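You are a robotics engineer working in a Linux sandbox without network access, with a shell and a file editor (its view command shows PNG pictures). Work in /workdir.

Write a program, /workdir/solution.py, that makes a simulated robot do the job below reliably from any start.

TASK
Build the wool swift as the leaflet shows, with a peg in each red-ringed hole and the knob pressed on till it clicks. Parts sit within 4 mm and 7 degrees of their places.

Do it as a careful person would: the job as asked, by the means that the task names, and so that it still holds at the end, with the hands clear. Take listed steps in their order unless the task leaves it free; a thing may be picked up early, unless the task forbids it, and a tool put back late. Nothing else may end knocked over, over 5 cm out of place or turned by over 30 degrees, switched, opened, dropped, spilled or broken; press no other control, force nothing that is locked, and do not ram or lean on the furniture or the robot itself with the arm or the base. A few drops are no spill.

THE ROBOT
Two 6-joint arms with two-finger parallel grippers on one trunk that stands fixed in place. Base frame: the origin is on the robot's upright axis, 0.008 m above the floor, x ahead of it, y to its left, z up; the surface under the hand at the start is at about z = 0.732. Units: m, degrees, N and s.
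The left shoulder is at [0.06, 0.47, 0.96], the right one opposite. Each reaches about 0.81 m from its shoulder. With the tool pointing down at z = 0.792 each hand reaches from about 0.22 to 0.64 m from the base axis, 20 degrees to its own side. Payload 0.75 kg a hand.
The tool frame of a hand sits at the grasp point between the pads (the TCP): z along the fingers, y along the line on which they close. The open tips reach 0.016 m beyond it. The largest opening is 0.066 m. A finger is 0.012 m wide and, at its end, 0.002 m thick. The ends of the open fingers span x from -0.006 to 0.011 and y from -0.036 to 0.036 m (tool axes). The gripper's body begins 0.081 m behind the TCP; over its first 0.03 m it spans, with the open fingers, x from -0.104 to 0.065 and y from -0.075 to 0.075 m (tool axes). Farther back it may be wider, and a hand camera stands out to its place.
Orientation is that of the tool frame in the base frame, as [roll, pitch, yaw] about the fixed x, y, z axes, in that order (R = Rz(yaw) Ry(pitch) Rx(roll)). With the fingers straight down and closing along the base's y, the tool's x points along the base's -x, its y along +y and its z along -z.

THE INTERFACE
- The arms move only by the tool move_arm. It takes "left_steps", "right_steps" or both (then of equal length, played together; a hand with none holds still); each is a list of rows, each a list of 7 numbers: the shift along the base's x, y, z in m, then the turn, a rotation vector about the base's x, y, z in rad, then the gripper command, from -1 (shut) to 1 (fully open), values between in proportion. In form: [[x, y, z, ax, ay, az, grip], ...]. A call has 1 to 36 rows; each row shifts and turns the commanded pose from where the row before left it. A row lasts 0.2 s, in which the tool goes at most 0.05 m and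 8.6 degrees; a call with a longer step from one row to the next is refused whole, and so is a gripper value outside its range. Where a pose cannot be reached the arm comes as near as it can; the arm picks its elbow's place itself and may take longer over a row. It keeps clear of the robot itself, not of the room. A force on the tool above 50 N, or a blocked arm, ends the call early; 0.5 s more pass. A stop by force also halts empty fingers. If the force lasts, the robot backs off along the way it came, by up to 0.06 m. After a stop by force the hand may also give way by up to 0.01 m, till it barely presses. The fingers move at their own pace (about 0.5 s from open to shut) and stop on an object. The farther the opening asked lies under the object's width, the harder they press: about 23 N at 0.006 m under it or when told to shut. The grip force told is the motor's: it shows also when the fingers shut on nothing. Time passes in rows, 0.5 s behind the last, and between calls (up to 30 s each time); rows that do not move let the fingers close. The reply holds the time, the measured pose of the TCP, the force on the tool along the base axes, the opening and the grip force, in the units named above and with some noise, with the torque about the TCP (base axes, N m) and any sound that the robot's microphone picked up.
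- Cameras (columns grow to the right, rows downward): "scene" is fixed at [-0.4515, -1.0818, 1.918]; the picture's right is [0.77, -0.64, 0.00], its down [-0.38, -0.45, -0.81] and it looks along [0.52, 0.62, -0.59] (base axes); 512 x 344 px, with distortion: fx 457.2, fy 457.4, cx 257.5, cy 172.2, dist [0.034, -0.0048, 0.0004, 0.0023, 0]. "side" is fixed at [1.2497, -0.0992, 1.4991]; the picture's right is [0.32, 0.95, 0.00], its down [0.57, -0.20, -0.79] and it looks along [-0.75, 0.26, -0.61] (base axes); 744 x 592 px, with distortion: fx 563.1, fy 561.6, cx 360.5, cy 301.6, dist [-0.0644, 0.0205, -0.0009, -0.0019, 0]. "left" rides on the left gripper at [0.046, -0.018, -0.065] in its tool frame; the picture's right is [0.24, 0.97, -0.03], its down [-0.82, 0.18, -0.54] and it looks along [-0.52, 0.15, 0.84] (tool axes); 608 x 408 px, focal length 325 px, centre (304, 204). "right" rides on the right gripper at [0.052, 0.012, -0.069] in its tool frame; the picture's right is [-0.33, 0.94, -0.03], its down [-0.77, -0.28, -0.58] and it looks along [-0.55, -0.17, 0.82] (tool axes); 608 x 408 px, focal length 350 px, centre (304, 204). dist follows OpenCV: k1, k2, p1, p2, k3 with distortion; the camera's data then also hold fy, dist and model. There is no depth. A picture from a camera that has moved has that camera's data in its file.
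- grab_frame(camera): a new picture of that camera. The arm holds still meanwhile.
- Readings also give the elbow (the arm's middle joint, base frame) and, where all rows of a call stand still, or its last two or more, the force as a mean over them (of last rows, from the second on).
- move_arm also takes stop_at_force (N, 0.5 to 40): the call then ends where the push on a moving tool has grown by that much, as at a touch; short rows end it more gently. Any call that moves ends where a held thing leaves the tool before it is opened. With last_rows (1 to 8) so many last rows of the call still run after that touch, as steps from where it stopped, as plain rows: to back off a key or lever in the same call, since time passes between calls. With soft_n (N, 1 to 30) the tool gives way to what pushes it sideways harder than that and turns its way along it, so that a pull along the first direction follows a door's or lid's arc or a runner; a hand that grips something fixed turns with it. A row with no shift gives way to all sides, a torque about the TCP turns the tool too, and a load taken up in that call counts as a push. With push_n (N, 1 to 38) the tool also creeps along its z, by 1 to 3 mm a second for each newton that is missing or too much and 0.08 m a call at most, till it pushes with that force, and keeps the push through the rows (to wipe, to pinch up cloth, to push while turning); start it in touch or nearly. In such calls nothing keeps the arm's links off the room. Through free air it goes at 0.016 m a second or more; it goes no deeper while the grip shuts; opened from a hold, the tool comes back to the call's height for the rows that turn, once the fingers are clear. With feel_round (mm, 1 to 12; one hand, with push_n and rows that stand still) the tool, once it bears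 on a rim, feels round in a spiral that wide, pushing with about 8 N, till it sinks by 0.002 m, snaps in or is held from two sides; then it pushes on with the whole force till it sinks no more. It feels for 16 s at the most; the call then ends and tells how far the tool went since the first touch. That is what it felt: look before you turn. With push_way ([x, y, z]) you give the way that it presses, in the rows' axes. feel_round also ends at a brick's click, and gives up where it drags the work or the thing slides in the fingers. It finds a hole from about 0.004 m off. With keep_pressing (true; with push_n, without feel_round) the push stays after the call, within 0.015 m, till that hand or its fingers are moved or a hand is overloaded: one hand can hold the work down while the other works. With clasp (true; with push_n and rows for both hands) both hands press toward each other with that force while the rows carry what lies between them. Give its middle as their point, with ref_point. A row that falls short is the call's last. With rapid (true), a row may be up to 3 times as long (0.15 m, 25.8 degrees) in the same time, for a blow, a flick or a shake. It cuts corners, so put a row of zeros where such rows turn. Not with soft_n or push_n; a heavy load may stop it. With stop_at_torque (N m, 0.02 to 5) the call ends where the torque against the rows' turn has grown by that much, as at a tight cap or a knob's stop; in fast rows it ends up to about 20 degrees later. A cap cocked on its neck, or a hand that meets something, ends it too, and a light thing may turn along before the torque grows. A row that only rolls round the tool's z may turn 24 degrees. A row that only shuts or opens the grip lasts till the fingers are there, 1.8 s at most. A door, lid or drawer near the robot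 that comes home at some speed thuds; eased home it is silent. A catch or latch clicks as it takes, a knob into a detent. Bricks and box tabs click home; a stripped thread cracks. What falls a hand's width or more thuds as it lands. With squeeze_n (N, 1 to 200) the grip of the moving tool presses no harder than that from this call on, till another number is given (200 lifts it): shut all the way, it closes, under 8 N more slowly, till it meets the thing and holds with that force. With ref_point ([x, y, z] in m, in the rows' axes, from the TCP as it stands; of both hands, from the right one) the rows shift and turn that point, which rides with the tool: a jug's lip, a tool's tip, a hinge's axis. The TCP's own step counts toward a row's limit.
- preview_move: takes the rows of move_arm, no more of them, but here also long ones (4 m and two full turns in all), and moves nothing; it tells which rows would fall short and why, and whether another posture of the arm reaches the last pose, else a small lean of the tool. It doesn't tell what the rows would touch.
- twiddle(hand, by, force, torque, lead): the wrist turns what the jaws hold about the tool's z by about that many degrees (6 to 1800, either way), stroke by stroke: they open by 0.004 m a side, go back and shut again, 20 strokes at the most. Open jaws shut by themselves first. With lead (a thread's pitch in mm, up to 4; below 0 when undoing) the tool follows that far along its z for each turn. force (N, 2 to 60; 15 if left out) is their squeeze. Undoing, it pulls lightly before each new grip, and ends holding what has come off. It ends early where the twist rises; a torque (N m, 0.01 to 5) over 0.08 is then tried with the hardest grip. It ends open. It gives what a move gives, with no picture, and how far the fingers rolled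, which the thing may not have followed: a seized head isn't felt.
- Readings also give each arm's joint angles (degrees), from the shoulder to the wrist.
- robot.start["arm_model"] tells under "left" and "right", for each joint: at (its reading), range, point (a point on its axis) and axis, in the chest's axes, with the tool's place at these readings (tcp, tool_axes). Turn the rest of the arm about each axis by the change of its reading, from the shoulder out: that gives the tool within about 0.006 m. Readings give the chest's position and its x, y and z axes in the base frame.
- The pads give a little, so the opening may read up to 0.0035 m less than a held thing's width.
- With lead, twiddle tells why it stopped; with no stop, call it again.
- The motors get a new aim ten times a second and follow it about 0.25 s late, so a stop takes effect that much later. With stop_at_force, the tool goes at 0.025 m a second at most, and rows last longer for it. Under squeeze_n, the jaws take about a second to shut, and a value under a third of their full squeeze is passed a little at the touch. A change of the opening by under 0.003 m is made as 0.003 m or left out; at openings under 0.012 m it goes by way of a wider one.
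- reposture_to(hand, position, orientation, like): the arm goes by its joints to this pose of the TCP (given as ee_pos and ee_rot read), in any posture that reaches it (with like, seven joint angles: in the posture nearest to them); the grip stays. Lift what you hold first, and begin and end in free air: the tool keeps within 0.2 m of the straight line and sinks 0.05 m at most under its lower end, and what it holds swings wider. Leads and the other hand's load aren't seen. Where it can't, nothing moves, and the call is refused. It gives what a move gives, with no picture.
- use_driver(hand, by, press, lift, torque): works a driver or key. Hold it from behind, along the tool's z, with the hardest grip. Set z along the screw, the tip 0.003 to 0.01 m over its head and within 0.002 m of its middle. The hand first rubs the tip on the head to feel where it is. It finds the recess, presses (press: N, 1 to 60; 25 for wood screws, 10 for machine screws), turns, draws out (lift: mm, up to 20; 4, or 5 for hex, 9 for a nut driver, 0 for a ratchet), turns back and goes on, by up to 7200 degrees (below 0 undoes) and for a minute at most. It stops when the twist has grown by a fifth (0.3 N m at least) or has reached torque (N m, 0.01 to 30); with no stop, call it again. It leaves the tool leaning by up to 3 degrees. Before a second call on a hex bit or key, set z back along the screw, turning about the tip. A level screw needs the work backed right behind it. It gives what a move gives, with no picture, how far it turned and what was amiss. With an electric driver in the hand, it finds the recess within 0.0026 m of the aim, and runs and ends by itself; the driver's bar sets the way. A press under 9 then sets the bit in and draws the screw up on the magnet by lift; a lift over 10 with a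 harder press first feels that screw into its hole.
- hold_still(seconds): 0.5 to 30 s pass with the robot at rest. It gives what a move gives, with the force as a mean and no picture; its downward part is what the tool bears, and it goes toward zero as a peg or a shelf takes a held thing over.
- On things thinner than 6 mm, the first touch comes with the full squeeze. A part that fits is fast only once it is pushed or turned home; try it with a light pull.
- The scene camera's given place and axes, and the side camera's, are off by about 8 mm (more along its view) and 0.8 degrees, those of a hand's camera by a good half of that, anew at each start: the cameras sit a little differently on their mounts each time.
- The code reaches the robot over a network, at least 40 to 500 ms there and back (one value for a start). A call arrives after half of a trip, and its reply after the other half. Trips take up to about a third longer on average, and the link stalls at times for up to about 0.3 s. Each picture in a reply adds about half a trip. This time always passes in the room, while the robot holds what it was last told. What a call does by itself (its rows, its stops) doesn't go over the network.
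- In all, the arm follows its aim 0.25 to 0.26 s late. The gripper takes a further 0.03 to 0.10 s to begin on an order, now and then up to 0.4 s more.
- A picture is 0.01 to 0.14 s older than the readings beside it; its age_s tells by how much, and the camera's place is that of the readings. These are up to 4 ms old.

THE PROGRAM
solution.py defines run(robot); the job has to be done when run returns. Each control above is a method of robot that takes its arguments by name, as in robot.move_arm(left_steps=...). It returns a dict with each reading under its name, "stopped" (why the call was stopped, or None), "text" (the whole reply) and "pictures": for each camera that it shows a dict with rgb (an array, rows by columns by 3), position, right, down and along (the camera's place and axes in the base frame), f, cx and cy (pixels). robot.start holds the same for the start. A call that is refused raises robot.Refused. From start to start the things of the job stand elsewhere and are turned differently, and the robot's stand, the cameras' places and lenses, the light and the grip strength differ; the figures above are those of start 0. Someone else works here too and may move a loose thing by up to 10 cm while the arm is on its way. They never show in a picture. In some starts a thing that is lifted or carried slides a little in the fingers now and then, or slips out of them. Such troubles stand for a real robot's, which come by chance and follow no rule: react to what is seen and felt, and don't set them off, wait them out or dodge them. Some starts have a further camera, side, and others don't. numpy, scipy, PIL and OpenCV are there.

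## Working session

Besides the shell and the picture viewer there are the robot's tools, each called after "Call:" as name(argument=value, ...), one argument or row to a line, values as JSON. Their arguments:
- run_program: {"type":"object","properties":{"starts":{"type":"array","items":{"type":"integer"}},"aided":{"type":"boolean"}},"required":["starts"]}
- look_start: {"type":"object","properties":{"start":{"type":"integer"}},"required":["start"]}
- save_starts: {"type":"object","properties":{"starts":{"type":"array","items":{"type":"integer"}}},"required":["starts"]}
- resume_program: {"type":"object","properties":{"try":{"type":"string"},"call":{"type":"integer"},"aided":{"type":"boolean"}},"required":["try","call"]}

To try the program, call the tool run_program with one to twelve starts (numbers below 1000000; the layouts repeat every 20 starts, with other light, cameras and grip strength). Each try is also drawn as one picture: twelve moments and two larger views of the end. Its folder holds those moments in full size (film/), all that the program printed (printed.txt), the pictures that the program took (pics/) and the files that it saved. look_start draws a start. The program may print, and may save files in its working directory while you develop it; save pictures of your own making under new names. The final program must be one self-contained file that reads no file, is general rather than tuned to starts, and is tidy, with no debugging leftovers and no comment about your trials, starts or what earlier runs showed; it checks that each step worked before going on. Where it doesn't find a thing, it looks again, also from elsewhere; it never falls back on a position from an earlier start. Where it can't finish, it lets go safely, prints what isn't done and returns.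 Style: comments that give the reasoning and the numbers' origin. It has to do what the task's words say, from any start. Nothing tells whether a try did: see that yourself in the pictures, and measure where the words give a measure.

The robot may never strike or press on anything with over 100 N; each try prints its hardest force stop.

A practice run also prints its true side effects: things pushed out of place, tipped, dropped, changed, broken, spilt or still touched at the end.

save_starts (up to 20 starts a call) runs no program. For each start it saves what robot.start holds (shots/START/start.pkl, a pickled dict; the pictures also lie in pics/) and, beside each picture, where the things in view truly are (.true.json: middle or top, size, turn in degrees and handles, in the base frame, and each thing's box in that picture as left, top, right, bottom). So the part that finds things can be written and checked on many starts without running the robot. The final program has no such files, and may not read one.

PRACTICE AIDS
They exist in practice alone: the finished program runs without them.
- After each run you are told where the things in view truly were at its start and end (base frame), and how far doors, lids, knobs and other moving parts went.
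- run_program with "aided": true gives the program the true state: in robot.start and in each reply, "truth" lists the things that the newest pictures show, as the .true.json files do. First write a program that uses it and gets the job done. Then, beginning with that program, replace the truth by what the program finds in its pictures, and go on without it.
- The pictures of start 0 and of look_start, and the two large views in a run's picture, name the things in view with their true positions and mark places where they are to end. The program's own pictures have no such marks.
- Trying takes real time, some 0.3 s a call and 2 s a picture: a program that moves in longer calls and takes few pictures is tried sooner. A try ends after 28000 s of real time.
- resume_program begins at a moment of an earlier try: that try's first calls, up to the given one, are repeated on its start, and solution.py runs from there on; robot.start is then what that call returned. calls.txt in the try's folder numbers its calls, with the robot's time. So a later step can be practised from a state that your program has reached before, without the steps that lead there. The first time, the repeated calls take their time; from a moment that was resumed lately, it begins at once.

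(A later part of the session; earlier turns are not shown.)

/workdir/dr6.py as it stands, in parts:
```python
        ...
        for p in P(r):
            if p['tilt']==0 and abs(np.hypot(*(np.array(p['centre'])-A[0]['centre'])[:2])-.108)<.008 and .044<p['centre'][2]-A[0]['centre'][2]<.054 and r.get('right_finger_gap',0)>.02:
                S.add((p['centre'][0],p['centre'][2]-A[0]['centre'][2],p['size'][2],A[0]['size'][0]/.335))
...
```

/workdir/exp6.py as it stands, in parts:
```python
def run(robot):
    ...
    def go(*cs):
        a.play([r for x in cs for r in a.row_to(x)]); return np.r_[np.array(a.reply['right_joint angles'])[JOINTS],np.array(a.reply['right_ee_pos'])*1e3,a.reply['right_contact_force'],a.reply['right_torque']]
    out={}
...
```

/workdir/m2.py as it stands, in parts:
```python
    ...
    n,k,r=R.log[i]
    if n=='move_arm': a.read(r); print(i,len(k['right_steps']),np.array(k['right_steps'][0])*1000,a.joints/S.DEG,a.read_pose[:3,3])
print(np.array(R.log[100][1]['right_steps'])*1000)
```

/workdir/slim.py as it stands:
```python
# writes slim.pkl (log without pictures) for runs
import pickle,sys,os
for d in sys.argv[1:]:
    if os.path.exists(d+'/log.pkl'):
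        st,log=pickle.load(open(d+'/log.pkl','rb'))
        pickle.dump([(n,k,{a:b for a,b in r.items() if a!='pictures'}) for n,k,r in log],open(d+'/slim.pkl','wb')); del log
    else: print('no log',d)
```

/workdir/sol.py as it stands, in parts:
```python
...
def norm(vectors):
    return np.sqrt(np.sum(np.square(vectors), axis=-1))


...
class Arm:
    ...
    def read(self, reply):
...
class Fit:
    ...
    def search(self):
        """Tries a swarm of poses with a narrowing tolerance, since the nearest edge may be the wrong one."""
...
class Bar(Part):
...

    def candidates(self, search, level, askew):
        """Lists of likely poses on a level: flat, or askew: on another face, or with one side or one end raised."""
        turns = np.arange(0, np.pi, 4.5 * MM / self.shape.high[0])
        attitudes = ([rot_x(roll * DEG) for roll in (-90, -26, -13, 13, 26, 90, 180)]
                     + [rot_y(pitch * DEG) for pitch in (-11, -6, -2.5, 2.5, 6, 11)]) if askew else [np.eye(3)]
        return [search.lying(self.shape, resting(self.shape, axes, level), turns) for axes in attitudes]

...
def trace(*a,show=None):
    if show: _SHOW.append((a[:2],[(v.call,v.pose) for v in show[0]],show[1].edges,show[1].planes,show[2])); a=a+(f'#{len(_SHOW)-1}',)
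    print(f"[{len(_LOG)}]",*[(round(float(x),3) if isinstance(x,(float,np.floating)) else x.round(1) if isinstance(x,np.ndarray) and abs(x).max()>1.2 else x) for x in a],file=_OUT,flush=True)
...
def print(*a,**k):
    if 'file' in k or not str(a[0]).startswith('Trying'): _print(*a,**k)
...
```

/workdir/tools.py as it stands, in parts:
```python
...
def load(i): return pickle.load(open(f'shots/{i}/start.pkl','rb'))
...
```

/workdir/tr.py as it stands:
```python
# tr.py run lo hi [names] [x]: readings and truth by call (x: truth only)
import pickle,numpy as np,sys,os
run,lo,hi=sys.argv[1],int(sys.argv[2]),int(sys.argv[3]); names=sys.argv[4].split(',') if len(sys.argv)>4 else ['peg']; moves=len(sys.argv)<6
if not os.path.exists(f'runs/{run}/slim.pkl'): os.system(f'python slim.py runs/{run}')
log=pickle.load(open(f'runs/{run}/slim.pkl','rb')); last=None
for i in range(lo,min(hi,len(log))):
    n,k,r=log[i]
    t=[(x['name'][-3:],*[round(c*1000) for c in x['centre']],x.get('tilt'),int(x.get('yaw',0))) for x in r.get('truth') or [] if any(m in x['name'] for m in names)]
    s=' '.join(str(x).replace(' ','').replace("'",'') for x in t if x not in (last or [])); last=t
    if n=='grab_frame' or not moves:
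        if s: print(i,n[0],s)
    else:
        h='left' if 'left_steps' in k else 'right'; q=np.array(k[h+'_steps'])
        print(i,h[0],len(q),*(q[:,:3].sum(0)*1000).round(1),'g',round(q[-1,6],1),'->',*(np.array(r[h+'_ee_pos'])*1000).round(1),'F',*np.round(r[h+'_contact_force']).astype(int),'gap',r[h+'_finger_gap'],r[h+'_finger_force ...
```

Call:
run_program(
  starts=[200,202,205,208,209,210,212,213,215,218],
  aided=true,
)

```text
start 200: the program ran to its end; ended at 2672 s after 1352 calls; force stops 0; side effects: swift peg3 is still touched; picture: runs/037_start200/film.png
truly, at the start (base frame, m): swift foot middle [0.421, -0.043, 0.753], turned -8.0 degrees; cross foot middle [0.384, 0.237, 0.753], turned 170.0 degrees; steel spindle middle [0.339, -0.23, 0.774], turned 174.0 degrees; nylon bush middle [0.373, -0.31, 0.749], turned -36.0 degrees; swift arm middle [0.35, 0.335, 0.751], turned -161.0 degrees; swift arm middle [0.366, 0.427, 0.751], turned -162.0 degrees; skein peg middle [0.456, -0.244, 0.794], turned -178.0 degrees; skein peg middle [0.532, -0.237, 0.794], turned 43.0 degrees; skein peg middle [0.462, -0.31, 0.794], turned -59.0 degrees; skein peg middle [0.538, -0.304, 0.794], turned 146.0 degrees; red knob middle [0.577, -0.16, 0.753], turned 172.0 degrees; green work board middle [0.389, 0.02, 0.747], turned -85.0 degrees; green shorts middle [0.679, 0.167, 0.764], its own corners (two of the hem, then the upper outer ends) [[0.731, 0.132, 0.733], [0.701, 0.239, 0.733], [0.722, 0.258, 0.757], [0.774, 0.133, 0.736]], the middle of its top edge [0.68, 0.253, 0.777], 20% lying open; folded blue top middle [0.753, -0.386, 0.769]; yellow long-sleeved top middle [0.7, -0.129, 0.761], its own corners (two of the hem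, then the upper outer ends) [[0.673, -0.212, 0.733], [0.618, -0.075, 0.735], [0.686, -0.034, 0.742], [0.72, -0.124, 0.735]], the middle of its top edge [0.737, -0.098, 0.756], 17% lying open; folded blue top middle [0.753, -0.395, 0.744]
truly, at the end (base frame, m): swift foot middle [0.376, -0.041, 0.753], turned 60.0 degrees; cross foot middle [0.377, -0.04, 0.753], turned 150.0 degrees; steel spindle middle [0.379, -0.04, 0.778], turned 163.0 degrees; nylon bush middle [0.378, -0.04, 0.772], turned 15.0 degrees; swift arm middle [0.379, -0.04, 0.789], turned -71.0 degrees; swift arm middle [0.38, -0.04, 0.789], turned 19.0 degrees; skein peg middle [0.483, -0.005, 0.838], turned 16.0 degrees; skein peg middle [0.415, -0.142, 0.838], turned 76.0 degrees; skein peg middle [0.033, -0.208, 0.841], turned -47.0 degrees; skein peg middle [0.278, -0.075, 0.839], turned -135.0 degrees; red knob middle [0.381, -0.039, 0.813], turned -41.0 degrees; green work board middle [0.389, 0.02, 0.747], turned -85.0 degrees; folded blue top middle [0.753, -0.395, 0.744]; folded blue top middle [0.753, -0.386, 0.769]; green shorts middle [0.679, 0.167, 0.764], its own corners (two of the hem, then the upper outer ends) [[0.731, 0.132, 0.733], [0.701, 0.239, 0.733], [0.722, 0.258, 0.757], [0.774, 0.133, 0.736]], the middle of its top edge [0.68, 0.253, 0.777], 20% lying open
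The light arm slipped out of the fingers.
ALLS: raise _Cut()
                                                    ^^^^^^^^^^^^
<run_path>._Cut

start 202: the program ran to its end; ended at 972 s after 656 calls; force stops 0; side effects: none; picture: runs/037_start202/film.png
truly, at the start (base frame, m): swift foot middle [0.355, 0.055, 0.768], turned 168.0 degrees; cross foot middle [0.458, 0.347, 0.768], turned 171.0 degrees; steel spindle middle [0.318, -0.099, 0.79], turned -156.0 degrees; nylon bush middle [0.474, -0.289, 0.764], turned -100.0 degrees; swift arm middle [0.45, 0.453, 0.766], turned 0.0 degrees; swift arm middle [0.49, 0.575, 0.757], turned 177.0 degrees; skein peg middle [0.456, -0.137, 0.81], turned 135.0 degrees; skein peg middle [0.533, -0.136, 0.81], turned -111.0 degrees; skein peg middle [0.456, -0.204, 0.81], turned -53.0 degrees; skein peg middle [0.533, -0.203, 0.81], turned 119.0 degrees; red knob middle [0.422, -0.101, 0.769], turned -46.0 degrees; green work board middle [0.411, 0.132, 0.763], turned -90.0 degrees
truly, at the end (base frame, m): swift foot middle [0.359, 0.08, 0.768], turned 70.0 degrees; cross foot middle [0.359, 0.08, 0.768], turned 160.0 degrees; steel spindle middle [0.359, 0.08, 0.794], turned 167.0 degrees; nylon bush middle [0.359, 0.081, 0.788], turned -115.0 degrees; swift arm middle [0.359, 0.081, 0.805], turned -68.0 degrees; swift arm middle [0.359, 0.08, 0.805], turned -158.0 degrees; skein peg middle [0.46, 0.12, 0.854], turned -156.0 degrees; skein peg middle [0.399, -0.02, 0.854], turned -110.0 degrees; skein peg middle [0.318, 0.182, 0.854], turned -79.0 degrees; skein peg middle [0.258, 0.04, 0.854], turned 99.0 degrees; red knob middle [0.359, 0.08, 0.828], turned 81.0 degrees; green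 work board middle [0.411, 0.132, 0.763], turned -90.0 degrees
The swift is built.

start 205: the program ran to its end; ended at 1338 s after 748 calls; force stops 0; side effects: none; picture: runs/037_start205/film.png
truly, at the start (base frame, m): swift foot middle [0.526, 0.096, 0.765], turned -13.0 degrees; cross foot middle [0.482, 0.346, 0.765], turned 11.0 degrees; steel spindle middle [0.395, -0.188, 0.786], turned -29.0 degrees; nylon bush middle [0.452, -0.14, 0.761], turned -161.0 degrees; swift arm middle [0.483, 0.499, 0.753], turned -179.0 degrees; swift arm middle [0.506, 0.41, 0.763], turned -169.0 degrees; skein peg middle [0.508, -0.214, 0.806], turned 41.0 degrees; skein peg middle [0.584, -0.216, 0.806], turned -99.0 degrees; skein peg middle [0.507, -0.281, 0.806], turned 174.0 degrees; skein peg middle [0.582, -0.283, 0.806], turned -140.0 degrees; red knob middle [0.38, -0.103, 0.765], turned -138.0 degrees; green work board middle [0.472, 0.052, 0.759], turned -91.0 degrees
truly, at the end (base frame, m): swift foot middle [0.474, 0.026, 0.765], turned -130.0 degrees; cross foot middle [0.474, 0.026, 0.765], turned -40.0 degrees; steel spindle middle [0.474, 0.027, 0.79], turned 36.0 degrees; nylon bush middle [0.474, 0.027, 0.784], turned -109.0 degrees; swift arm middle [0.475, 0.028, 0.801], turned -89.0 degrees; swift arm middle [0.475, 0.028, 0.801], turned 180.0 degrees; skein peg middle [0.368, 0.028, 0.85], turned 121.0 degrees; skein peg middle [0.476, -0.079, 0.85], turned -83.0 degrees; skein peg middle [0.473, 0.135, 0.85], turned 154.0 degrees; skein peg middle [0.582, 0.028, 0.849], turned -180.0 degrees; red knob middle [0.474, 0.028, 0.824], turned -73.0 degrees; brown pizza box lid flap middle [0.34, -0.158, 0.67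], turned to -0.0 degrees (shut 90.0, open 0.0)
truly, parts that move: brown pizza box lid flap turns from 90 (shut) to 0 (open) degrees: -0 at the start, -0 to -0 on the way, -0 at the end
The swift is built.

start 208: the program ran to its end; ended at 1078 s after 677 calls; force stops 0; side effects: none; picture: runs/037_start208/film.png
truly, at the start (base frame, m): swift foot middle [0.478, -0.116, 0.766], turned -142.0 degrees; cross foot middle [0.521, 0.15, 0.766], turned -172.0 degrees; steel spindle middle [0.434, -0.296, 0.789], turned 9.0 degrees; nylon bush middle [0.517, -0.262, 0.762], turned 125.0 degrees; swift arm middle [0.537, 0.334, 0.764], turned -4.0 degrees; swift arm middle [0.536, 0.219, 0.764], turned -178.0 degrees; skein peg middle [0.552, -0.354, 0.81], turned 116.0 degrees; skein peg middle [0.632, -0.358, 0.81], turned -31.0 degrees; skein peg middle [0.549, -0.423, 0.81], turned -108.0 degrees; skein peg middle [0.628, -0.428, 0.81], turned -153.0 degrees; red knob middle [0.494, -0.483, 0.767], turned -65.0 degrees; green work board middle [0.522, -0.072, 0.76], turned -93.0 degrees; right trainer middle [0.749, 0.725, 0.789], turned -5.0 degrees
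truly, at the end (base frame, m): swift foot middle [0.455, -0.038, 0.766], turned -130.0 degrees; cross foot middle [0.455, -0.037, 0.766], turned 140.0 degrees; steel spindle middle [0.454, -0.036, 0.793], turned 79.0 degrees; nylon bush middle [0.454, -0.036, 0.786], turned -171.0 degrees; swift arm middle [0.454, -0.036, 0.804], turned -92.0 degrees; swift arm middle [0.454, -0.036, 0.804], turned 178.0 degrees; skein peg middle [0.341, -0.033, 0.855], turned 166.0 degrees; skein peg middle [0.451, -0.149, 0.855], turned -41.0 degrees; skein peg middle [0.457, 0.076, 0.855], turned -120.0 degrees; skein peg middle [0.566, -0.039, 0.855], turned -175.0 degrees; red knob middle [0.454, -0.035, 0.829], turned -28.0 degrees; green work board middle [0.522, -0.072, 0.76], turned -93.0 degrees
The swift is built.

start 209: the program ran to its end; ended at 1038 s after 754 calls; force stops 0; side effects: none; picture: runs/037_start209/film.png
truly, at the start (base frame, m): swift foot middle [0.595, 0.136, 0.759], turned 32.0 degrees; cross foot middle [0.544, 0.267, 0.759], turned -5.0 degrees; steel spindle middle [0.457, -0.237, 0.781], turned -116.0 degrees; nylon bush middle [0.676, -0.125, 0.756], turned 159.0 degrees; swift arm middle [0.539, 0.401, 0.758], turned -1.0 degrees; swift arm middle [0.564, 0.341, 0.758], turned 176.0 degrees; skein peg middle [0.554, -0.242, 0.8], turned -101.0 degrees; skein peg middle [0.657, -0.239, 0.801], turned 132.0 degrees; skein peg middle [0.58, -0.303, 0.801], turned -91.0 degrees; skein peg middle [0.655, -0.305, 0.801], turned -91.0 degrees; red knob middle [0.527, -0.33, 0.76], turned -18.0 degrees; green work board middle [0.545, 0.03, 0.754], turned -91.0 degrees
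truly, at the end (base frame, m): swift foot middle [0.477, 0.001, 0.759], turned -131.0 degrees; cross foot middle [0.477, 0.001, 0.759], turned -41.0 degrees; steel spindle middle [0.478, 0.001, 0.785], turned -141.0 degrees; nylon bush middle [0.478, 0.002, 0.778], turned 163.0 degrees; swift arm middle [0.478, 0.002, 0.796], turned -90.0 degrees; swift arm middle [0.478, 0.001, 0.796], turned 180.0 degrees; skein peg middle [0.477, 0.109, 0.844], turned -47.0 degrees; skein peg middle [0.479, -0.106, 0.844], turned 124.0 degrees; skein peg middle [0.371, 0.002, 0.844], turned -15.0 degrees; skein peg middle [0.586, 0.001, 0.844], turned -95.0 degrees; red knob middle [0.478, 0.002, 0.819], turned -14.0 degrees
The swift is built.

start 210: the program ran to its end; ended at 1050 s after 766 calls; force stops 0; side effects: none; picture: runs/037_start210/film.png
truly, at the start (base frame, m): swift foot middle [0.501, 0.102, 0.759], turned -136.0 degrees; cross foot middle [0.414, 0.36, 0.759], turned -13.0 degrees; steel spindle middle [0.39, -0.109, 0.78], turned 86.0 degrees; nylon bush middle [0.529, -0.063, 0.755], turned -177.0 degrees; swift arm middle [0.412, 0.428, 0.757], turned 175.0 degrees; swift arm middle [0.391, 0.515, 0.757], turned -175.0 degrees; skein peg middle [0.504, -0.121, 0.799], turned -60.0 degrees; skein peg middle [0.577, -0.114, 0.799], turned 106.0 degrees; skein peg middle [0.51, -0.186, 0.799], turned -134.0 degrees; skein peg middle [0.573, -0.206, 0.798], turned 35.0 degrees; red knob middle [0.578, -0.311, 0.75], turned 177.0 degrees; green work board middle [0.436, 0.133, 0.753], turned -84.0 degrees
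truly, at the end (base frame, m): swift foot middle [0.4, 0.064, 0.759], turned 70.0 degrees; cross foot middle [0.4, 0.064, 0.759], turned -20.0 degrees; steel spindle middle [0.401, 0.064, 0.783], turned 59.0 degrees; nylon bush middle [0.4, 0.064, 0.777], turned -150.0 degrees; swift arm middle [0.401, 0.063, 0.794], turned 113.0 degrees; swift arm middle [0.401, 0.064, 0.794], turned 23.0 degrees; skein peg middle [0.498, 0.104, 0.842], turned -2.0 degrees; skein peg middle [0.441, -0.033, 0.842], turned 87.0 degrees; skein peg middle [0.361, 0.16, 0.842], turned -140.0 degrees; skein peg middle [0.304, 0.023, 0.842], turned 42.0 degrees; red knob middle [0.401, 0.064, 0.817], turned 179.0 degrees; green work board middle [0.436, 0.133, 0.753], turned -84.0 degrees
The swift is built.

start 212: the program ran to its end; ended at 2320 s after 1076 calls; force stops 0; side effects: none; picture: runs/037_start212/film.png
truly, at the start (base frame, m): swift foot middle [0.348, 0.038, 0.767], turned 85.0 degrees; cross foot middle [0.488, 0.252, 0.767], turned 172.0 degrees; steel spindle middle [0.398, -0.225, 0.789], turned -70.0 degrees; nylon bush middle [0.449, -0.165, 0.763], turned 112.0 degrees; swift arm middle [0.485, 0.323, 0.765], turned 170.0 degrees; swift arm middle [0.548, 0.433, 0.765], turned 4.0 degrees; skein peg middle [0.513, -0.25, 0.809], turned -90.0 degrees; skein peg middle [0.59, -0.25, 0.809], turned -161.0 degrees; skein peg middle [0.513, -0.317, 0.809], turned -90.0 degrees; skein peg middle [0.59, -0.318, 0.809], turned -180.0 degrees; red knob middle [0.466, -0.222, 0.767], turned 89.0 degrees; green work board middle [0.471, 0.019, 0.761], turned -90.0 degrees
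truly, at the end (base frame, m): swift foot middle [0.403, -0.005, 0.767], turned 59.0 degrees; cross foot middle [0.403, -0.005, 0.767], turned 149.0 degrees; steel spindle middle [0.403, -0.005, 0.792], turned -93.0 degrees; nylon bush middle [0.403, -0.005, 0.786], turned -171.0 degrees; swift arm middle [0.403, -0.004, 0.803], turned 92.0 degrees; swift arm middle [0.402, -0.004, 0.803], turned 1.0 degrees; skein peg middle [0.398, 0.105, 0.853], turned 166.0 degrees; skein peg middle [0.406, -0.113, 0.853], turned -164.0 degrees; skein peg middle [0.186, 0.133, 0.053], turned -49.0 degrees; skein peg middle [0.511, -0.001, 0.853], turned 160.0 degrees; red knob middle [0.403, -0.004, 0.827], turned 149.0 degrees
Not mounted: peg 2.

start 213: the program ran to its end; ended at 2662 s after 1182 calls; force stops 0; side effects: none; picture: runs/037_start213/film.png
truly, at the start (base frame, m): swift foot middle [0.424, 0.102, 0.757], turned -1.0 degrees; cross foot middle [0.466, 0.363, 0.757], turned -10.0 degrees; steel spindle middle [0.421, -0.128, 0.78], turned 35.0 degrees; nylon bush middle [0.613, -0.003, 0.753], turned -148.0 degrees; swift arm middle [0.505, 0.429, 0.755], turned -1.0 degrees; swift arm middle [0.516, 0.565, 0.755], turned 162.0 degrees; skein peg middle [0.515, -0.162, 0.8], turned -122.0 degrees; skein peg middle [0.621, -0.153, 0.801], turned -71.0 degrees; skein peg middle [0.541, -0.223, 0.801], turned -20.0 degrees; skein peg middle [0.621, -0.223, 0.801], turned 52.0 degrees; red knob middle [0.533, -0.096, 0.758], turned -80.0 degrees; green work board middle [0.497, 0.126, 0.751], turned -90.0 degrees
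truly, at the end (base frame, m): swift foot middle [0.425, 0.043, 0.757], turned -110.0 degrees; cross foot middle [0.426, 0.042, 0.757], turned 160.0 degrees; steel spindle middle [0.425, 0.042, 0.784], turned 107.0 degrees; nylon bush middle [0.425, 0.042, 0.777], turned -162.0 degrees; swift arm middle [0.425, 0.043, 0.795], turned -60.0 degrees; swift arm middle [0.425, 0.043, 0.795], turned 31.0 degrees; skein peg middle [0.543, -0.184, 0.766], turned -114.0 degrees; skein peg middle [0.482, -0.055, 0.846], turned -122.0 degrees; skein peg middle [0.381, 0.17, 0.754], turned -148.0 degrees; skein peg middle [0.174, -0.044, 0.054], turned 19.0 degrees; red knob middle [0.425, 0.043, 0.82], turned 100.0 degrees; green work board middle [0.497, 0.126, 0.751], turned -90.0 degrees; yellow long-sleeved top middle [0.792, -0.05, 0.764], its own corners (two of the hem, then the upper outer ends) [[0.758, -0.13, 0.737], [0.716, 0.011, 0.739], [0.787, 0.046, 0.745], [0.813, -0.047, 0.739]], the middle of its top edge [0.832, -0.023, 0.759], 17% lying open; green shorts middle [0.799, 0.247, 0.767], its own corners (two of the hem, then the upper outer ends) [[0.847, 0.207, 0.736], [0.827, 0.317, 0.736], [0.85, 0.334, 0.761], [0.89, 0.204, 0.74]], the middle of its top edge [0.807, 0.332, 0.781], 20% lying open
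ALLS: raise _Cut()
                                                    ^^^^^^^^^^^^
<run_path>._Cut

start 215: the program ran to its end; ended at 1088 s after 720 calls; force stops 0; side effects: none; picture: runs/037_start215/film.png
truly, at the start (base frame, m): swift foot middle [0.46, -0.06, 0.763], turned 24.0 degrees; cross foot middle [0.55, 0.204, 0.763], turned -166.0 degrees; steel spindle middle [0.435, -0.259, 0.785], turned 131.0 degrees; nylon bush middle [0.628, -0.231, 0.759], turned 82.0 degrees; swift arm middle [0.586, 0.282, 0.761], turned -171.0 degrees; swift arm middle [0.639, 0.389, 0.761], turned -172.0 degrees; skein peg middle [0.574, -0.296, 0.806], turned -177.0 degrees; skein peg middle [0.653, -0.3, 0.806], turned 92.0 degrees; skein peg middle [0.57, -0.365, 0.806], turned 149.0 degrees; skein peg middle [0.649, -0.369, 0.806], turned -94.0 degrees; red knob middle [0.508, -0.389, 0.763], turned -128.0 degrees; green work board middle [0.547, -0.017, 0.757], turned -94.0 degrees
truly, at the end (base frame, m): swift foot middle [0.479, -0.038, 0.763], turned 50.0 degrees; cross foot middle [0.479, -0.038, 0.763], turned 140.0 degrees; steel spindle middle [0.479, -0.039, 0.789], turned 90.0 degrees; nylon bush middle [0.479, -0.038, 0.783], turned 116.0 degrees; swift arm middle [0.479, -0.039, 0.8], turned 91.0 degrees; swift arm middle [0.48, -0.039, 0.8], turned -179.0 degrees; skein peg middle [0.368, -0.041, 0.851], turned -138.0 degrees; skein peg middle [0.481, -0.151, 0.851], turned 90.0 degrees; skein peg middle [0.477, 0.072, 0.851], turned 119.0 degrees; skein peg middle [0.592, -0.037, 0.851], turned -107.0 degrees; red knob middle [0.479, -0.039, 0.825], turned -91.0 degrees
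The swift is built.

start 218: the program ran to its end; ended at 1270 s after 723 calls; force stops 0; side effects: none; picture: runs/037_start218/film.png
truly, at the start (base frame, m): swift foot middle [0.41, -0.007, 0.76], turned -17.0 degrees; cross foot middle [0.542, 0.267, 0.76], turned 0.0 degrees; steel spindle middle [0.441, -0.243, 0.782], turned 55.0 degrees; nylon bush middle [0.405, -0.326, 0.756], turned -99.0 degrees; swift arm middle [0.467, 0.33, 0.758], turned -166.0 degrees; swift arm middle [0.457, 0.45, 0.756], turned -159.0 degrees; skein peg middle [0.559, -0.257, 0.802], turned -45.0 degrees; skein peg middle [0.636, -0.251, 0.802], turned 132.0 degrees; skein peg middle [0.565, -0.325, 0.802], turned -15.0 degrees; skein peg middle [0.642, -0.319, 0.802], turned 113.0 degrees; red knob middle [0.478, -0.465, 0.751], turned -53.0 degrees; green work board middle [0.493, 0.009, 0.754], turned -85.0 degrees
truly, at the end (base frame, m): swift foot middle [0.421, -0.038, 0.76], turned 50.0 degrees; cross foot middle [0.421, -0.038, 0.76], turned -40.0 degrees; steel spindle middle [0.421, -0.039, 0.786], turned 149.0 degrees; nylon bush middle [0.421, -0.039, 0.78], turned -158.0 degrees; swift arm middle [0.421, -0.04, 0.797], turned 89.0 degrees; swift arm middle [0.421, -0.039, 0.797], turned -2.0 degrees; skein peg middle [0.312, -0.036, 0.847], turned -13.0 degrees; skein peg middle [0.418, -0.149, 0.847], turned 124.0 degrees; skein peg middle [0.424, 0.069, 0.847], turned -32.0 degrees; skein peg middle [0.531, -0.043, 0.847], turned 99.0 degrees; red knob middle [0.421, -0.041, 0.821], turned -84.0 degrees
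The swift is built.
```

```bash
cd /workdir && export OMP_NUM_THREADS=1 && python slim.py runs/037* >/dev/null; cat ex.py; python ex.py '037*' | cut -c1-220; for s in 200 212 213; do echo == $s; grep -e SETBACK -e REPLY -e DROPPED -e ' steady' runs/037_start$s/trace.txt | cut -c1-120 | head -16; done
```

```text
# ex.py GLOB: calls in which a free peg jumped (>8 mm), with what the program was doing
import glob,sys,pickle,numpy as np,re
for d in sorted(glob.glob('runs/'+sys.argv[1])):
    log=pickle.load(open(d+'/slim.pkl','rb')); L=[(int(l[1:l.index(']')]),l) for l in open(d+'/trace.txt').read().splitlines() if l[:1]=='[']; last=None
    for i,(n,k,r) in enumerate(log):
        P=[(np.array(x['centre']),x['tilt']) for x in r.get('truth') or [] if 'peg' in x['name']]
        bad=sum(t>15 for _,t in P)
        if (last is not None and bad>last or 'thud' in str(r.get('heard'))) and n=='move_arm' and any(i-6<c<=i+1 and re.search(' sink | ease | rest ',l) for c,l in L):
            print(d[-3:],i,[l[:46] for c,l in L if c<=i+1 and re.search(' sink | ease | rest ',l)][-1:],[l[:34] for c,l in L if c<=i and 'steady' in l][-1:])
        last=bad
200 619 ['[619] ease to go 9.043 sunk 0.355 off [2.8 3. '] ['[586] steady peg 3 cost inf None']
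200 696 ['[696] ease to go 2.272 sunk 0.355 off [-0.342 '] ['[586] steady peg 3 cost inf None']
212 584 ['[583] ease to go 1.706 sunk 0.677 off [-0.472 '] ['[494] steady peg 2 cost 0.387 [38.']
213 821 ['[821] ease to go 1.773 sunk -0.176 off [-0.693'] ['[779] steady peg 3 cost 0.182 [36.']
213 822 ['[821] ease to go 1.773 sunk -0.176 off [-0.693'] ['[779] steady peg 3 cost 0.182 [36.']
== 200
[228] REPLY move_arm stopped in row 7 (left hand): the held thing left the tool; the commanded pose is now the measured 
[228] SETBACK the left arm did not get there: stopped in row 7 (left hand): the held thing left the tool; the commanded 
[229] DROPPED light arm
[373] REPLY move_arm None ['heard: snap']
[399] steady peg 1 cost inf None
[430] steady peg 1 cost inf None
[511] steady peg 2 cost 0.526 [ 42.3  52.9  58.6  27.6  41.9 -27. ]
[586] steady peg 3 cost inf None
[700] SETBACK the peg 3 is not seen in its seat
[772] steady peg 1 cost 0.0 [41.1 35.6 85.1  0.2 59.4 30.1]
[911] steady peg 2 cost 3.297 [ 38.6  47.8  78.8  78.1  19.  -82.3]
[1052] steady peg 3 cost 1.626 [ 73.   23.4 109.2 -24.1  42.   85.9]
[1122] steady peg 4 cost 1.973 [ 62.4  22.  118.8 -58.8  21.4  34.5]
[1280] SETBACK the peg 1 is nowhere to be seen
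== 212
[384] REPLY move_arm None ['heard: snap']
[413] steady peg 1 cost inf None
[494] steady peg 2 cost 0.387 [38.9 51.2 59.8 24.7 41.6 32.5]
[585] REPLY move_arm None ['heard: thud, thud']
[587] SETBACK the peg 2 is not seen in its seat
[654] steady peg 1 cost inf None
[817] SETBACK the peg 2 is nowhere to be seen
[841] steady peg 3 cost 1.071 [ 77.   32.1  93.3 -29.5  38.3  -2.9]
[915] steady peg 4 cost 2.298 [ 35.2  21.4 116.3  51.8  21.8  -1.6]
[959] PEG SETBACK the peg 4 or its seat cannot be made out
[1064] SETBACK the peg 2 is nowhere to be seen
== 213
[169] SETBACK the right arm has no free way
[349] SETBACK the knob cannot be drawn out from under the swift
[355] SETBACK the knob cannot be drawn out from under the swift
[361] SETBACK the knob cannot be drawn out from under the swift
[437] SETBACK the knob does not go in
[531] REPLY move_arm None ['heard: snap']
[562] steady peg 1 cost inf None
[594] steady peg 1 cost inf None
[757] SETBACK the peg 2 is nowhere to be seen
[779] steady peg 3 cost 0.182 [36.5 49.6 59.6  0.5 53.3 59. ]
[823] REPLY move_arm None ['heard: thud']
[825] SETBACK the peg 3 is not seen in its seat
[853] SETBACK no grip takes the peg 1 to its seat
[955] SETBACK the peg 3 is nowhere to be seen
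[979] steady peg 4 cost 0.0 [45.3 28.2 97.5  0.3 56.9 29.6]
[1042] SETBACK no grip takes the peg 1 to its seat
```

```bash
cd /workdir && export OMP_NUM_THREADS=1 && cat > tl.py <<'E'
# tl.py RUN lo hi [regex]: trace lines in a range of calls, compact
import sys,re
for l in open(f'runs/{sys.argv[1]}/trace.txt'):
    if l[:1]=='[' and int(sys.argv[2])<=int(l[1:l.index(']')])<=int(sys.argv[3]) and re.search(sys.argv[4] if len(sys.argv)>4 else 'ease|sink|SETB|relevel',l) and 'candidate' not in l:
        print(re.sub(r'-?\d+\.\d+',lambda m:'%.1f'%float(m.group()) if 'support' not in l else '%.2f'%float(m.group()),re.sub(' +',' ',l.strip()))[:150])
E
python tl.py 037_start212 494 587; python tr.py 037_start212 574 588 peg,arm | cut -c1-260
```

```text
[508] sink 0 12.9 [0.3 0.5] [-1.4, -2.0, 3.1]
[509] sink 0 10.9 [-0.2 -0.5] [1.4, 3.7, 3.8]
[510] sink 0 8.6 [ 0.1 -0.9] [0.7, 3.6, 3.7]
[511] sink 0 6.0 [-0.2 -1.4] [0.8, 3.4, 4.6]
[513] sink 0 2.7 [-0.2 -0.4] [1.0, 4.1, 5.3]
[514] sink 0 1.7 [-0.4 -1.5] [1.6, 2.2, 6.0]
[515] sink 0 1.6 [-0.4 -1.5] [1.9, 4.6, 6.8]
[516] sink 0 1.6 [-0.4 -1.5] [1.1, 4.9, 7.3]
[517] sink 2 1.1 [-0.4 -0.4] [4.8, 9.6, 5.1]
[537] relevel -0.7
[539] ease to go 4.4 sunk 0.3 off [-0.3 0.3] wanted 4.5 tilt 1.3 askew 1.7
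[545] ease to go 3.4 sunk 0.4 off [ 0.3 -0.3] wanted 2.1 tilt 1.1 askew 0.6
[549] ease to go 3.2 sunk 0.9 off [ 0.3 -0.4 ] wanted 0.9 tilt 1.1 askew 0.6
[552] ease to go 3.3 sunk 0.6 off [ 0.4 -0.1] wanted 1.5 tilt 1.4 askew 0.5
[559] ease to go 2.3 sunk 0.7 off [ 0.3 -0.4] wanted -1.5 tilt 1.6 askew 0.6
[562] ease to go 1.8 sunk 2.4 off [-0.1 -0.5] wanted 2.5 tilt 2.0 askew 1.5
[565] ease to go 2.1 sunk 2.3 off [-0.3 -0.5] wanted 3.1 tilt 2.2 askew 1.3
[568] ease to go 2.2 sunk 0.4 off [-0.1 0.0] wanted 3.7 tilt 2.2 askew 1.2
[571] ease to go 1.7 sunk 0.5 off [-0.4 -0.3 ] wanted 2.5 tilt 2.2 askew 1.6
[574] ease to go 1.7 sunk 1.4 off [-0.3 -0.5] wanted 2.5 tilt 1.6 askew 1.5
[577] ease to go 1.7 sunk 1.6 off [-0.5 0.1] wanted 3.1 tilt 1.2 askew 1.2
[580] ease to go 1.8 sunk 1.6 off [-0.5 -0.2] wanted 3.7 tilt 1.4 askew 1.3
[583] ease to go 1.7 sunk 0.7 off [-0.5 -0.0] wanted 4.3 tilt 1.2 askew 1.0
[587] SETBACK the peg 2 is not seen in its seat
574 r 1 0.7 0.9 -4.5 g -1.0 -> 301.5 -34.8 854.0 F -1 -2 -2 gap 0.0117 5.9  (arm,400,-6,803,0,101) (arm,400,-6,804,1,11) (peg,295,-26,851,2,-51) (peg,589,-251,809,0,-161) (peg,379,100,853,0,-102) (peg,589,-318,809,0,-180)
577 r 1 0.4 0.2 0.6 g -1.0 -> 301.6 -35.3 854.0 F -4 -6 -4 gap 0.0117 5.3  (arm,400,-6,804,1,12) (peg,295,-27,851,2,-51)
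580 r 1 0.4 0.5 0.8 g -1.0 -> 302.2 -35.3 854.6 F -4 -7 -4 gap 0.0117 5.3  (arm,400,-6,803,1,11) (peg,295,-27,852,2,-51)
583 r 4 0.0 0.0 0.0 g 0.3 -> 302.5 -34.2 856.0 F -4 -9 -3 gap 0.0437 0.1  (arm,399,-4,805,4,105) (arm,399,-4,805,6,14) (peg,286,-22,848,12,-93) (peg,373,90,860,13,-105)
584 r 8 -22.5 -0.2 88.0 g 0.3 -> 283.3 -33.5 933.3 F 0 -2 -8 gap 0.0437 0.1 thud, thud (arm,403,-3,803,0,92) (arm,403,-3,803,0,1) (peg,349,-176,764,89,59) (peg,186,133,53,87,-49)
587 l 16 32.0 260.9 39.8 g 1.0 -> 325.8 373.5 984.2 F 2 -2 -6 gap 0.066 0.1  
```

```bash
cd /workdir && export OMP_NUM_THREADS=1 && python tl.py 037_start213 779 825; python tr.py 037_start213 812 825 peg,arm | cut -c1-260
```

```text
[799] sink 0 14.4 [-0.6 0.5] [0.4, 4.4, 3.5]
[800] sink 0 12.7 [-0.6 0.3] [0.7, 3.1, 4.3]
[801] sink 0 9.1 [-0.9 0.3] [1.3, 3.5, 4.3]
[802] sink 0 5.6 [-0.6 0.5 ] [0.7, 1.4, 3.4]
[803] sink 0 2.5 [-0.5 -0.2] [1.3, 4.2, 3.5]
[804] sink 0 0.6 [-0.6 -0.3] [0.1, 1.9, 4.3]
[816] relevel -0.3
[818] ease to go 1.8 sunk 0.0 off [-0.8 0.0] wanted 1.8 tilt 2.2 askew 2.2
[821] ease to go 1.8 sunk -0.2 off [-0.7 0.0] wanted 2.5 tilt 1.4 askew 1.7
[825] SETBACK the peg 3 is not seen in its seat
812 g (arm,424,45,795,0,-66) (arm,424,45,795,0,24) (peg,543,-184,766,87,-114) (peg,621,-153,801,0,-71) (peg,379,148,846,0,-32) (peg,322,0,847,2,-2)
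813 l 22 68.7 -277.2 -18.1 g -1.0 -> 380.5 108.8 971.4 F -8 6 -1 gap 0.0 23.2  
814 l 4 0.0 0.0 0.0 g 1.0 -> 380.9 107.7 972.6 F -9 6 -2 gap 0.0658 0.0  
818 r 1 -0.5 0.2 2.8 g -1.0 -> 325.3 -0.1 851.3 F 2 7 2 gap 0.0123 6.3  (arm,424,45,795,0,23) (peg,379,148,846,0,-33) (peg,322,1,847,1,-1)
819 g (peg,379,148,846,0,-32)
820 g (arm,424,45,795,0,24)
821 r 4 0.0 0.0 0.0 g 0.4 -> 325.6 -0.7 851.1 F -1 1 1 gap 0.0443 0.2  (arm,424,44,795,2,-86) (arm,424,44,798,2,4) (peg,416,162,846,7,106) (peg,289,-69,744,92,176)
822 r 9 -37.6 1.2 93.0 g 0.4 -> 288.5 0.8 924.4 F 0 -3 -6 gap 0.0443 0.2 thud (arm,425,42,795,0,-60) (arm,425,42,795,0,31) (peg,381,170,754,89,-148) (peg,174,-44,54,89,19)
```

```bash
cd /workdir && export OMP_NUM_THREADS=1 && cat > rel2.py <<'E'
# rel2.py GLOB...: table of all peg releases on the swift with true state before and after
import glob,sys,pickle,numpy as np,re
rows=[]
for d in sorted(sum([glob.glob('runs/'+g) for g in sys.argv[1:]],[])):
    try: log=pickle.load(open(d+'/slim.pkl','rb'))
    except Exception: continue
    L=[(int(l[1:l.index(']')]),l) for l in open(d+'/trace.txt').read().splitlines() if l[:1]=='[']
    for i,(n,k,r) in enumerate(log):
        if n!='move_arm' or 'right_steps' not in k or k['right_steps'][0][6]<-.9: continue
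        j=max([j for j in range(max(i-40,0),i) if 'right_steps' in log[j][1]],default=None)
        if j is None or log[j][1]['right_steps'][0][6]>-.9 or not .0095<log[j][2]['right_finger_gap']<.0135: continue
        l=[l for c,l in L if i-2<=c<=i and re.search(' sink | ease ',l)]
        if not l: continue
        T=lambda i,m:[x for x in log[i][2].get('truth') or [] if m in x['name']]
        p=np.array(r['right_ee_pos']); near=lambda i:min(T(i,'peg'),key=lambda x:np.linalg.norm(np.array(x['centre'])-p),default=None)
        a,b=near(i-1),near(i)
        if not(a and b and T(i-1,'arm') and T(i-1,'foot') and T(i-1,'knob')) or a['tilt']>10: continue
        c=lambda i,m:np.mean([x['centre'] for x in T(i,m)],0)*1e3
        rad=np.array(a['centre'])*1e3-c(i-1,'arm'); rad[2]=0
        if not 95<np.linalg.norm(rad)<125: continue
        rad/=np.linalg.norm(rad); tan=np.cross([0,0,1],rad)
        st=[l for c_,l in L if c_<=i and ' steady ' in l]; st=bool(st) and 'inf' not in st[-1]
        off=c(i-1,'knob')-c(i-1,'foot'); back=c(i,'knob')-c(i-1,'knob') if T(i,'knob') else np.zeros(3)
        free=sum(x['tilt']<5 and abs(x['centre'][2]-a['centre'][2])<.008 for x in T(i-1,'peg'))-1
        boom=np.linalg.norm(np.array(a['centre'])-b['centre'])>.008
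        rows.append(dict(run=d[5:8],start=d.split('start')[1],call=i,how=('s' if st else '')+('e' if ' ease ' in l[-1] else ''),ring=int(np.degrees(np.arctan2(rad[1],rad[0]))),r=off@rad,t=off@tan,br=back@rad,bt=back@tan,tilt=a['tilt'],kt=T(i-1,'knob')[0]['tilt'],at=[x['tilt'] for x in T(i-1,'arm')],free=free,boom=boom,
          dz=(p-log[j][2]['right_ee_pos'])*1e3,gap=log[j][2]['right_finger_gap'],size=a['size']))
pickle.dump(rows,open('v/rel.pkl','wb'))
import collections
print(len(rows),collections.Counter((r['how'],r['boom']) for r in rows))
for r in rows:
    if r['boom']: print({k:(np.round(v,1).tolist() if k in('r','t','br','bt','dz') else v) for k,v in r.items()})
for how in ('e','s','se'):
    R=[r for r in rows if r['how']==how]
    print(how,'off',collections.Counter(int(np.hypot(r['r'],r['t'])+.5) for r in R),'knob tilt',collections.Counter(r['kt'] for r in R),'ring',collections.Counter(int((r['ring']+35)%360//90) for r in R))
E
python rel2.py '019*' '023*' '025*' '027*' '029*' '037*' | cut -c1-300
```

```text
270 Counter({('e', np.False_): 143, ('s', np.False_): 61, ('se', np.False_): 54, ('e', np.True_): 6, ('s', np.True_): 3, ('se', np.True_): 3})
{'run': '019', 'start': '84', 'call': 560, 'how': 'e', 'ring': -1, 'r': -1.0, 't': -1.0, 'br': -1.0, 'bt': -0.0, 'tilt': 2, 'kt': 1, 'at': [0, 0], 'free': 1, 'boom': np.True_, 'dz': [-0.4, -0.1, -0.3], 'gap': 0.0112, 'size': [0.018, 0.018, 0.105]}
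{'run': '019', 'start': '86', 'call': 449, 'how': 'e', 'ring': 9, 'r': -0.2, 't': -1.0, 'br': 2.0, 'bt': -0.3, 'tilt': 2, 'kt': 0, 'at': [0, 0], 'free': 0, 'boom': np.True_, 'dz': [-0.7, -0.1, -2.2], 'gap': 0.0106, 'size': [0.018, 0.018, 0.103]}
{'run': '019', 'start': '94', 'call': 463, 'how': 'e', 'ring': -1, 'r': -3.0, 't': -0.1, 'br': 2.9, 'bt': 4.1, 'tilt': 1, 'kt': 3, 'at': [0, 0], 'free': 1, 'boom': np.True_, 'dz': [-0.1, -0.4, -0.4], 'gap': 0.0108, 'size': [0.018, 0.018, 0.103]}
{'run': '019', 'start': '95', 'call': 625, 'how': 'e', 'ring': -91, 'r': -0.0, 't': 0.5, 'br': -3.0, 'bt': -0.1, 'tilt': 2, 'kt': 0, 'at': [0, 0], 'free': 3, 'boom': np.True_, 'dz': [-0.2, 0.2, -0.1], 'gap': 0.0113, 'size': [0.019, 0.019, 0.108]}
{'run': '019', 'start': '99', 'call': 613, 'how': 'e', 'ring': -178, 'r': 0.0, 't': 0.0, 'br': 1.0, 'bt': -0.0, 'tilt': 4, 'kt': 0, 'at': [0, 0], 'free': 2, 'boom': np.True_, 'dz': [-0.2, -0.4, -1.5], 'gap': 0.0107, 'size': [0.018, 0.018, 0.103]}
{'run': '025', 'start': '127', 'call': 673, 'how': 's', 'ring': 0, 'r': -3.0, 't': -2.0, 'br': 2.0, 'bt': 1.0, 'tilt': 0, 'kt': 3, 'at': [0, 2], 'free': 2, 'boom': np.True_, 'dz': [-0.2, 0.1, -0.8], 'gap': 0.0115, 'size': [0.018, 0.018, 0.102]}
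{'run': '027', 'start': '146', 'call': 587, 'how': 's', 'ring': 8, 'r': 0.5, 't': -3.1, 'br': -0.2, 'bt': 5.1, 'tilt': 0, 'kt': 3, 'at': [0, 3], 'free': 1, 'boom': np.True_, 'dz': [0.0, -0.3, -0.8], 'gap': 0.0116, 'size': [0.018, 0.018, 0.103]}
{'run': '027', 'start': '159', 'call': 525, 'how': 's', 'ring': 180, 'r': 1.0, 't': -3.0, 'br': -5.0, 'bt': 4.0, 'tilt': 2, 'kt': 3, 'at': [0, 0], 'free': 1, 'boom': np.True_, 'dz': [0.0, 0.1, 0.0], 'gap': 0.0115, 'size': [0.018, 0.018, 0.103]}
{'run': '029', 'start': '191', 'call': 623, 'how': 'se', 'ring': 10, 'r': -1.6, 't': 2.3, 'br': -1.3, 'bt': -1.8, 'tilt': 0, 'kt': 3, 'at': [0, 0], 'free': 2, 'boom': np.True_, 'dz': [0.9, -0.2, -0.5], 'gap': 0.0111, 'size': [0.018, 0.018, 0.101]}
{'run': '037', 'start': '200', 'call': 696, 'how': 'e', 'ring': 10, 'r': 4.5, 't': -0.3, 'br': 0.0, 'bt': 0.0, 'tilt': 3, 'kt': 4, 'at': [0, 0], 'free': 0, 'boom': np.True_, 'dz': [0.2, 0.2, 0.2], 'gap': 0.0118, 'size': [0.018, 0.018, 0.104]}
{'run': '037', 'start': '212', 'call': 583, 'how': 'se', 'ring': -168, 'r': 5.1, 't': 0.0, 'br': 0.6, 'bt': -2.2, 'tilt': 2, 'kt': 5, 'at': [0, 1], 'free': 1, 'boom': np.True_, 'dz': [0.3, 1.1, 1.4], 'gap': 0.0117, 'size': [0.018, 0.018, 0.105]}
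{'run': '037', 'start': '213', 'call': 821, 'how': 'se', 'ring': -156, 'r': 1.2, 't': -2.2, 'br': 1.7, 'bt': 1.4, 'tilt': 1, 'kt': 2, 'at': [0, 0], 'free': 1, 'boom': np.True_, 'dz': [0.3, -0.6, -0.2], 'gap': 0.0123, 'size': [0.019, 0.019, 0.109]}
e off Counter({1: 66, 2: 35, 3: 19, 4: 12, 0: 12, 5: 4, 6: 1}) knob tilt Counter({1: 55, 2: 34, 0: 34, 3: 14, 4: 9, 5: 3}) ring Counter({1: 68, 2: 32, 0: 26, 3: 23})
s off Counter({1: 31, 4: 10, 0: 8, 3: 8, 2: 6, 5: 1}) knob tilt Counter({0: 21, 1: 20, 3: 8, 4: 7, 2: 7, 5: 1}) ring Counter({3: 22, 0: 22, 2: 20})
se off Counter({1: 28, 3: 10, 2: 8, 0: 6, 4: 3, 5: 2}) knob tilt Counter({0: 19, 2: 16, 1: 15, 3: 3, 4: 2, 5: 2}) ring Counter({2: 20, 3: 20, 0: 17})
```

```bash
cd /workdir && export OMP_NUM_THREADS=1 && cat > ex2.py <<'E'
# ex2.py GLOB...: first explosion of each try, and the knob's tilt over the peg phase (one digit per 8 calls)
import glob,sys,pickle,numpy as np,re
for d in sorted(sum([glob.glob('runs/'+g) for g in sys.argv[1:]],[])):
    try: log=pickle.load(open(d+'/slim.pkl','rb'))
    except Exception: continue
    s=[i for i,(n,k,r) in enumerate(log) if 'snap' in str(r.get('heard'))]
    if not s: continue
    T=lambda i,m:[x for x in log[i][2].get('truth') or [] if m in x['name']]
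    out='';last=None;hist=[]
    for i in range(s[0],len(log)):
        if T(i,'knob'): kt=T(i,'knob')[0]['tilt']
        P=T(i,'peg'); A=T(i,'arm')
        on=[x for x in P if A and .09<np.linalg.norm(np.subtract(x['centre'],A[0]['centre'])[:2])<.125 and .04<x['centre'][2]-A[0]['centre'][2]<.066 and x['tilt']<7]
        bad=sum(x['tilt']>9 for x in P)
        if last is not None and bad>last[0] and len(on)<last[1]:
            k=log[i][1]; h=[x for x in k if 'steps' in x]
            out+=f' BOOM@{i} kt{hist[-3:]} '+(h[0][0]+str(len(k[h[0]])) if h else 'pic'); break
        last=bad,len(on); hist.append(kt)
        if (i-s[0])%8==1: out+=str(min(kt,9))
    print(d[5:8],d.split('start')[1],out)
E
python ex2.py '013*' '016*' '019*' '023*' '025*' '027*' '029*' '037*' | cut -c1-120
```

```text
013 41 111111111111112
013 43 0000000000000000000000 BOOM@532 kt[0, 0, 0] r1
013 46 33333333333333333333333333333333333333333333333333333333333333333333333333333333333333333333333333333333333333333
013 47 33333333 BOOM@418 kt[3, 3, 4] r4
013 48 111111111111111111222222222233333333333 BOOM@686 kt[3, 3, 3] r1
013 49 55553 BOOM@467 kt[3, 3, 3] r4
016 60 33333 BOOM@432 kt[3, 3, 3] r4
016 63 11111 BOOM@403 kt[1, 1, 1] r4
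016 65 3333333 BOOM@543 kt[3, 3, 3] r4
016 68 22222333333331111333333333311111 BOOM@826 kt[1, 1, 1] r4
016 69 11111444443444444444 BOOM@593 kt[4, 4, 4] r4
016 71 11111111111 BOOM@442 kt[1, 1, 1] r4
016 73 22222222222222222000000011111444444444444333333330000000000000000000000000000700000022222222222222222222222222222
016 76 000000 BOOM@393 kt[0, 0, 0] r4
019 84 11100000111111111 BOOM@560 kt[1, 1, 1] r4
019 85 1111111111120111111111111111
019 86 000000000 BOOM@449 kt[0, 0, 0] r4
019 87 000000000000010000000011111100000
019 90 0000000000000013333333333333333333333333333
019 91 222222222111111111111111111111111
019 92 111111211111111111111111111111111111111111
019 94 333333333333333 BOOM@463 kt[3, 3, 3] r4
019 95 00000000000000000000000000 BOOM@625 kt[0, 0, 0] r4
019 97 3333333333333333333333222222 BOOM@693 kt[2, 2, 2] r1
019 99 000000000000000000000000 BOOM@613 kt[0, 0, 0] r4
023 100 1111111111111111111212322222222222222222122222222122222222222222222222222222222222221111
023 101 11111111001101111111111111111111111111111111111
023 102 22222222222222222222222222222222222222 BOOM@710 kt[2, 2, 2] r1
023 104 00000000020000000000001210000000000000000000000
023 106 222222222222222222222222222222222222222222111111111111
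023 110 11111111222222111122121111111111111111 BOOM@680 kt[1, 1, 1] r1
023 114 11111111111211111111111111111122222222211122
023 115 222222222222222222222211111111111111111111111111
023 116 000000000011111111111 BOOM@549 kt[2, 2, 1] pic
023 117 0000000000000000000 BOOM@553 kt[0, 0, 0] pic
023 118 22222222111111111111111111122111111111111
023 119 444444444444444443333334444443444444444444444444444444444444
025 120 0000000000000011111111111111111111111111111111111111111111111000000000000
025 122 222222222221111110000000000000111111111
025 123 44444444222222211111111111111111111100000000000
025 125 22222444444444444444444444444444444
025 127 333333333333333333333444444434333333 BOOM@673 kt[4, 3, 3] r4
025 128 33333333324333333333333222222222222222222
025 129 11111111111111111111111111110111111222
025 130 222222222111111111111111111111100
025 131 00000001111233333333333333433333333333334444444333
025 133 444444444444444333333333333333333333
025 137 2222222222222211100000000000000000000
027 140 000000000000000000000000000000000
027 141 000000000000000000000000000000 BOOM@590 kt[0, 0, 0] l10
027 142 00000000001111111111111110000000000
027 144 2222222222211111111111111111111000
027 146 222222222233333333333333333 BOOM@587 kt[3, 3, 3] r4
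027 149 222222222222233334544444444444445555544444
027 152 333333333322222222222222111111111
027 155 222111111111111111111111111111111000
027 156 0000000222222221222222222222212111111122
027 158 1111111111111111112222221111111111
027 159 222222222333333333 BOOM@525 kt[3, 3, 3] r4
029 181 00000000000000000000111111111112222221111
029 183 111111111111111111111111111111100000001022222222222222
029 184 111111111101200000000000000000111111100000
029 186 111111110111111100000000011110111002222222222222222222222111111113 BOOM@889 kt[2, 3, 3] r5
029 187 1111111100001111111000000000000000000000011
029 191 44444444433333333333333334 BOOM@623 kt[3, 3, 3] r4
029 194 333333333322222222211000000010000000000000000001000000000000111
029 196 00000000022222221111111121 BOOM@594 kt[1, 1, 1] r6
029 197 111111111111111111111122222222211111111122222222222222222222222
029 199 111111110000010000000000000000000000000001111
037 200 2222222333333333333333222222222 BOOM@617 kt[2, 2, 1] pic
037 202 1111011101100000000110000000000000000000
037 205 1111111111111122222222222222222222222222222
037 208 3333333334333333322222222222222222222222
037 209 0000000000000000000001111111111111111111111
037 210 00000000111111111111111111111110000000000000000
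037 212 3333333222222222222211255 BOOM@583 kt[5, 5, 5] r4
037 213 3333333333333333322222222222222222222 BOOM@821 kt[2, 2, 2] r4
037 215 00000011111222222222222222222211111111111111
037 218 222222222411111111000000000100000000012222
```

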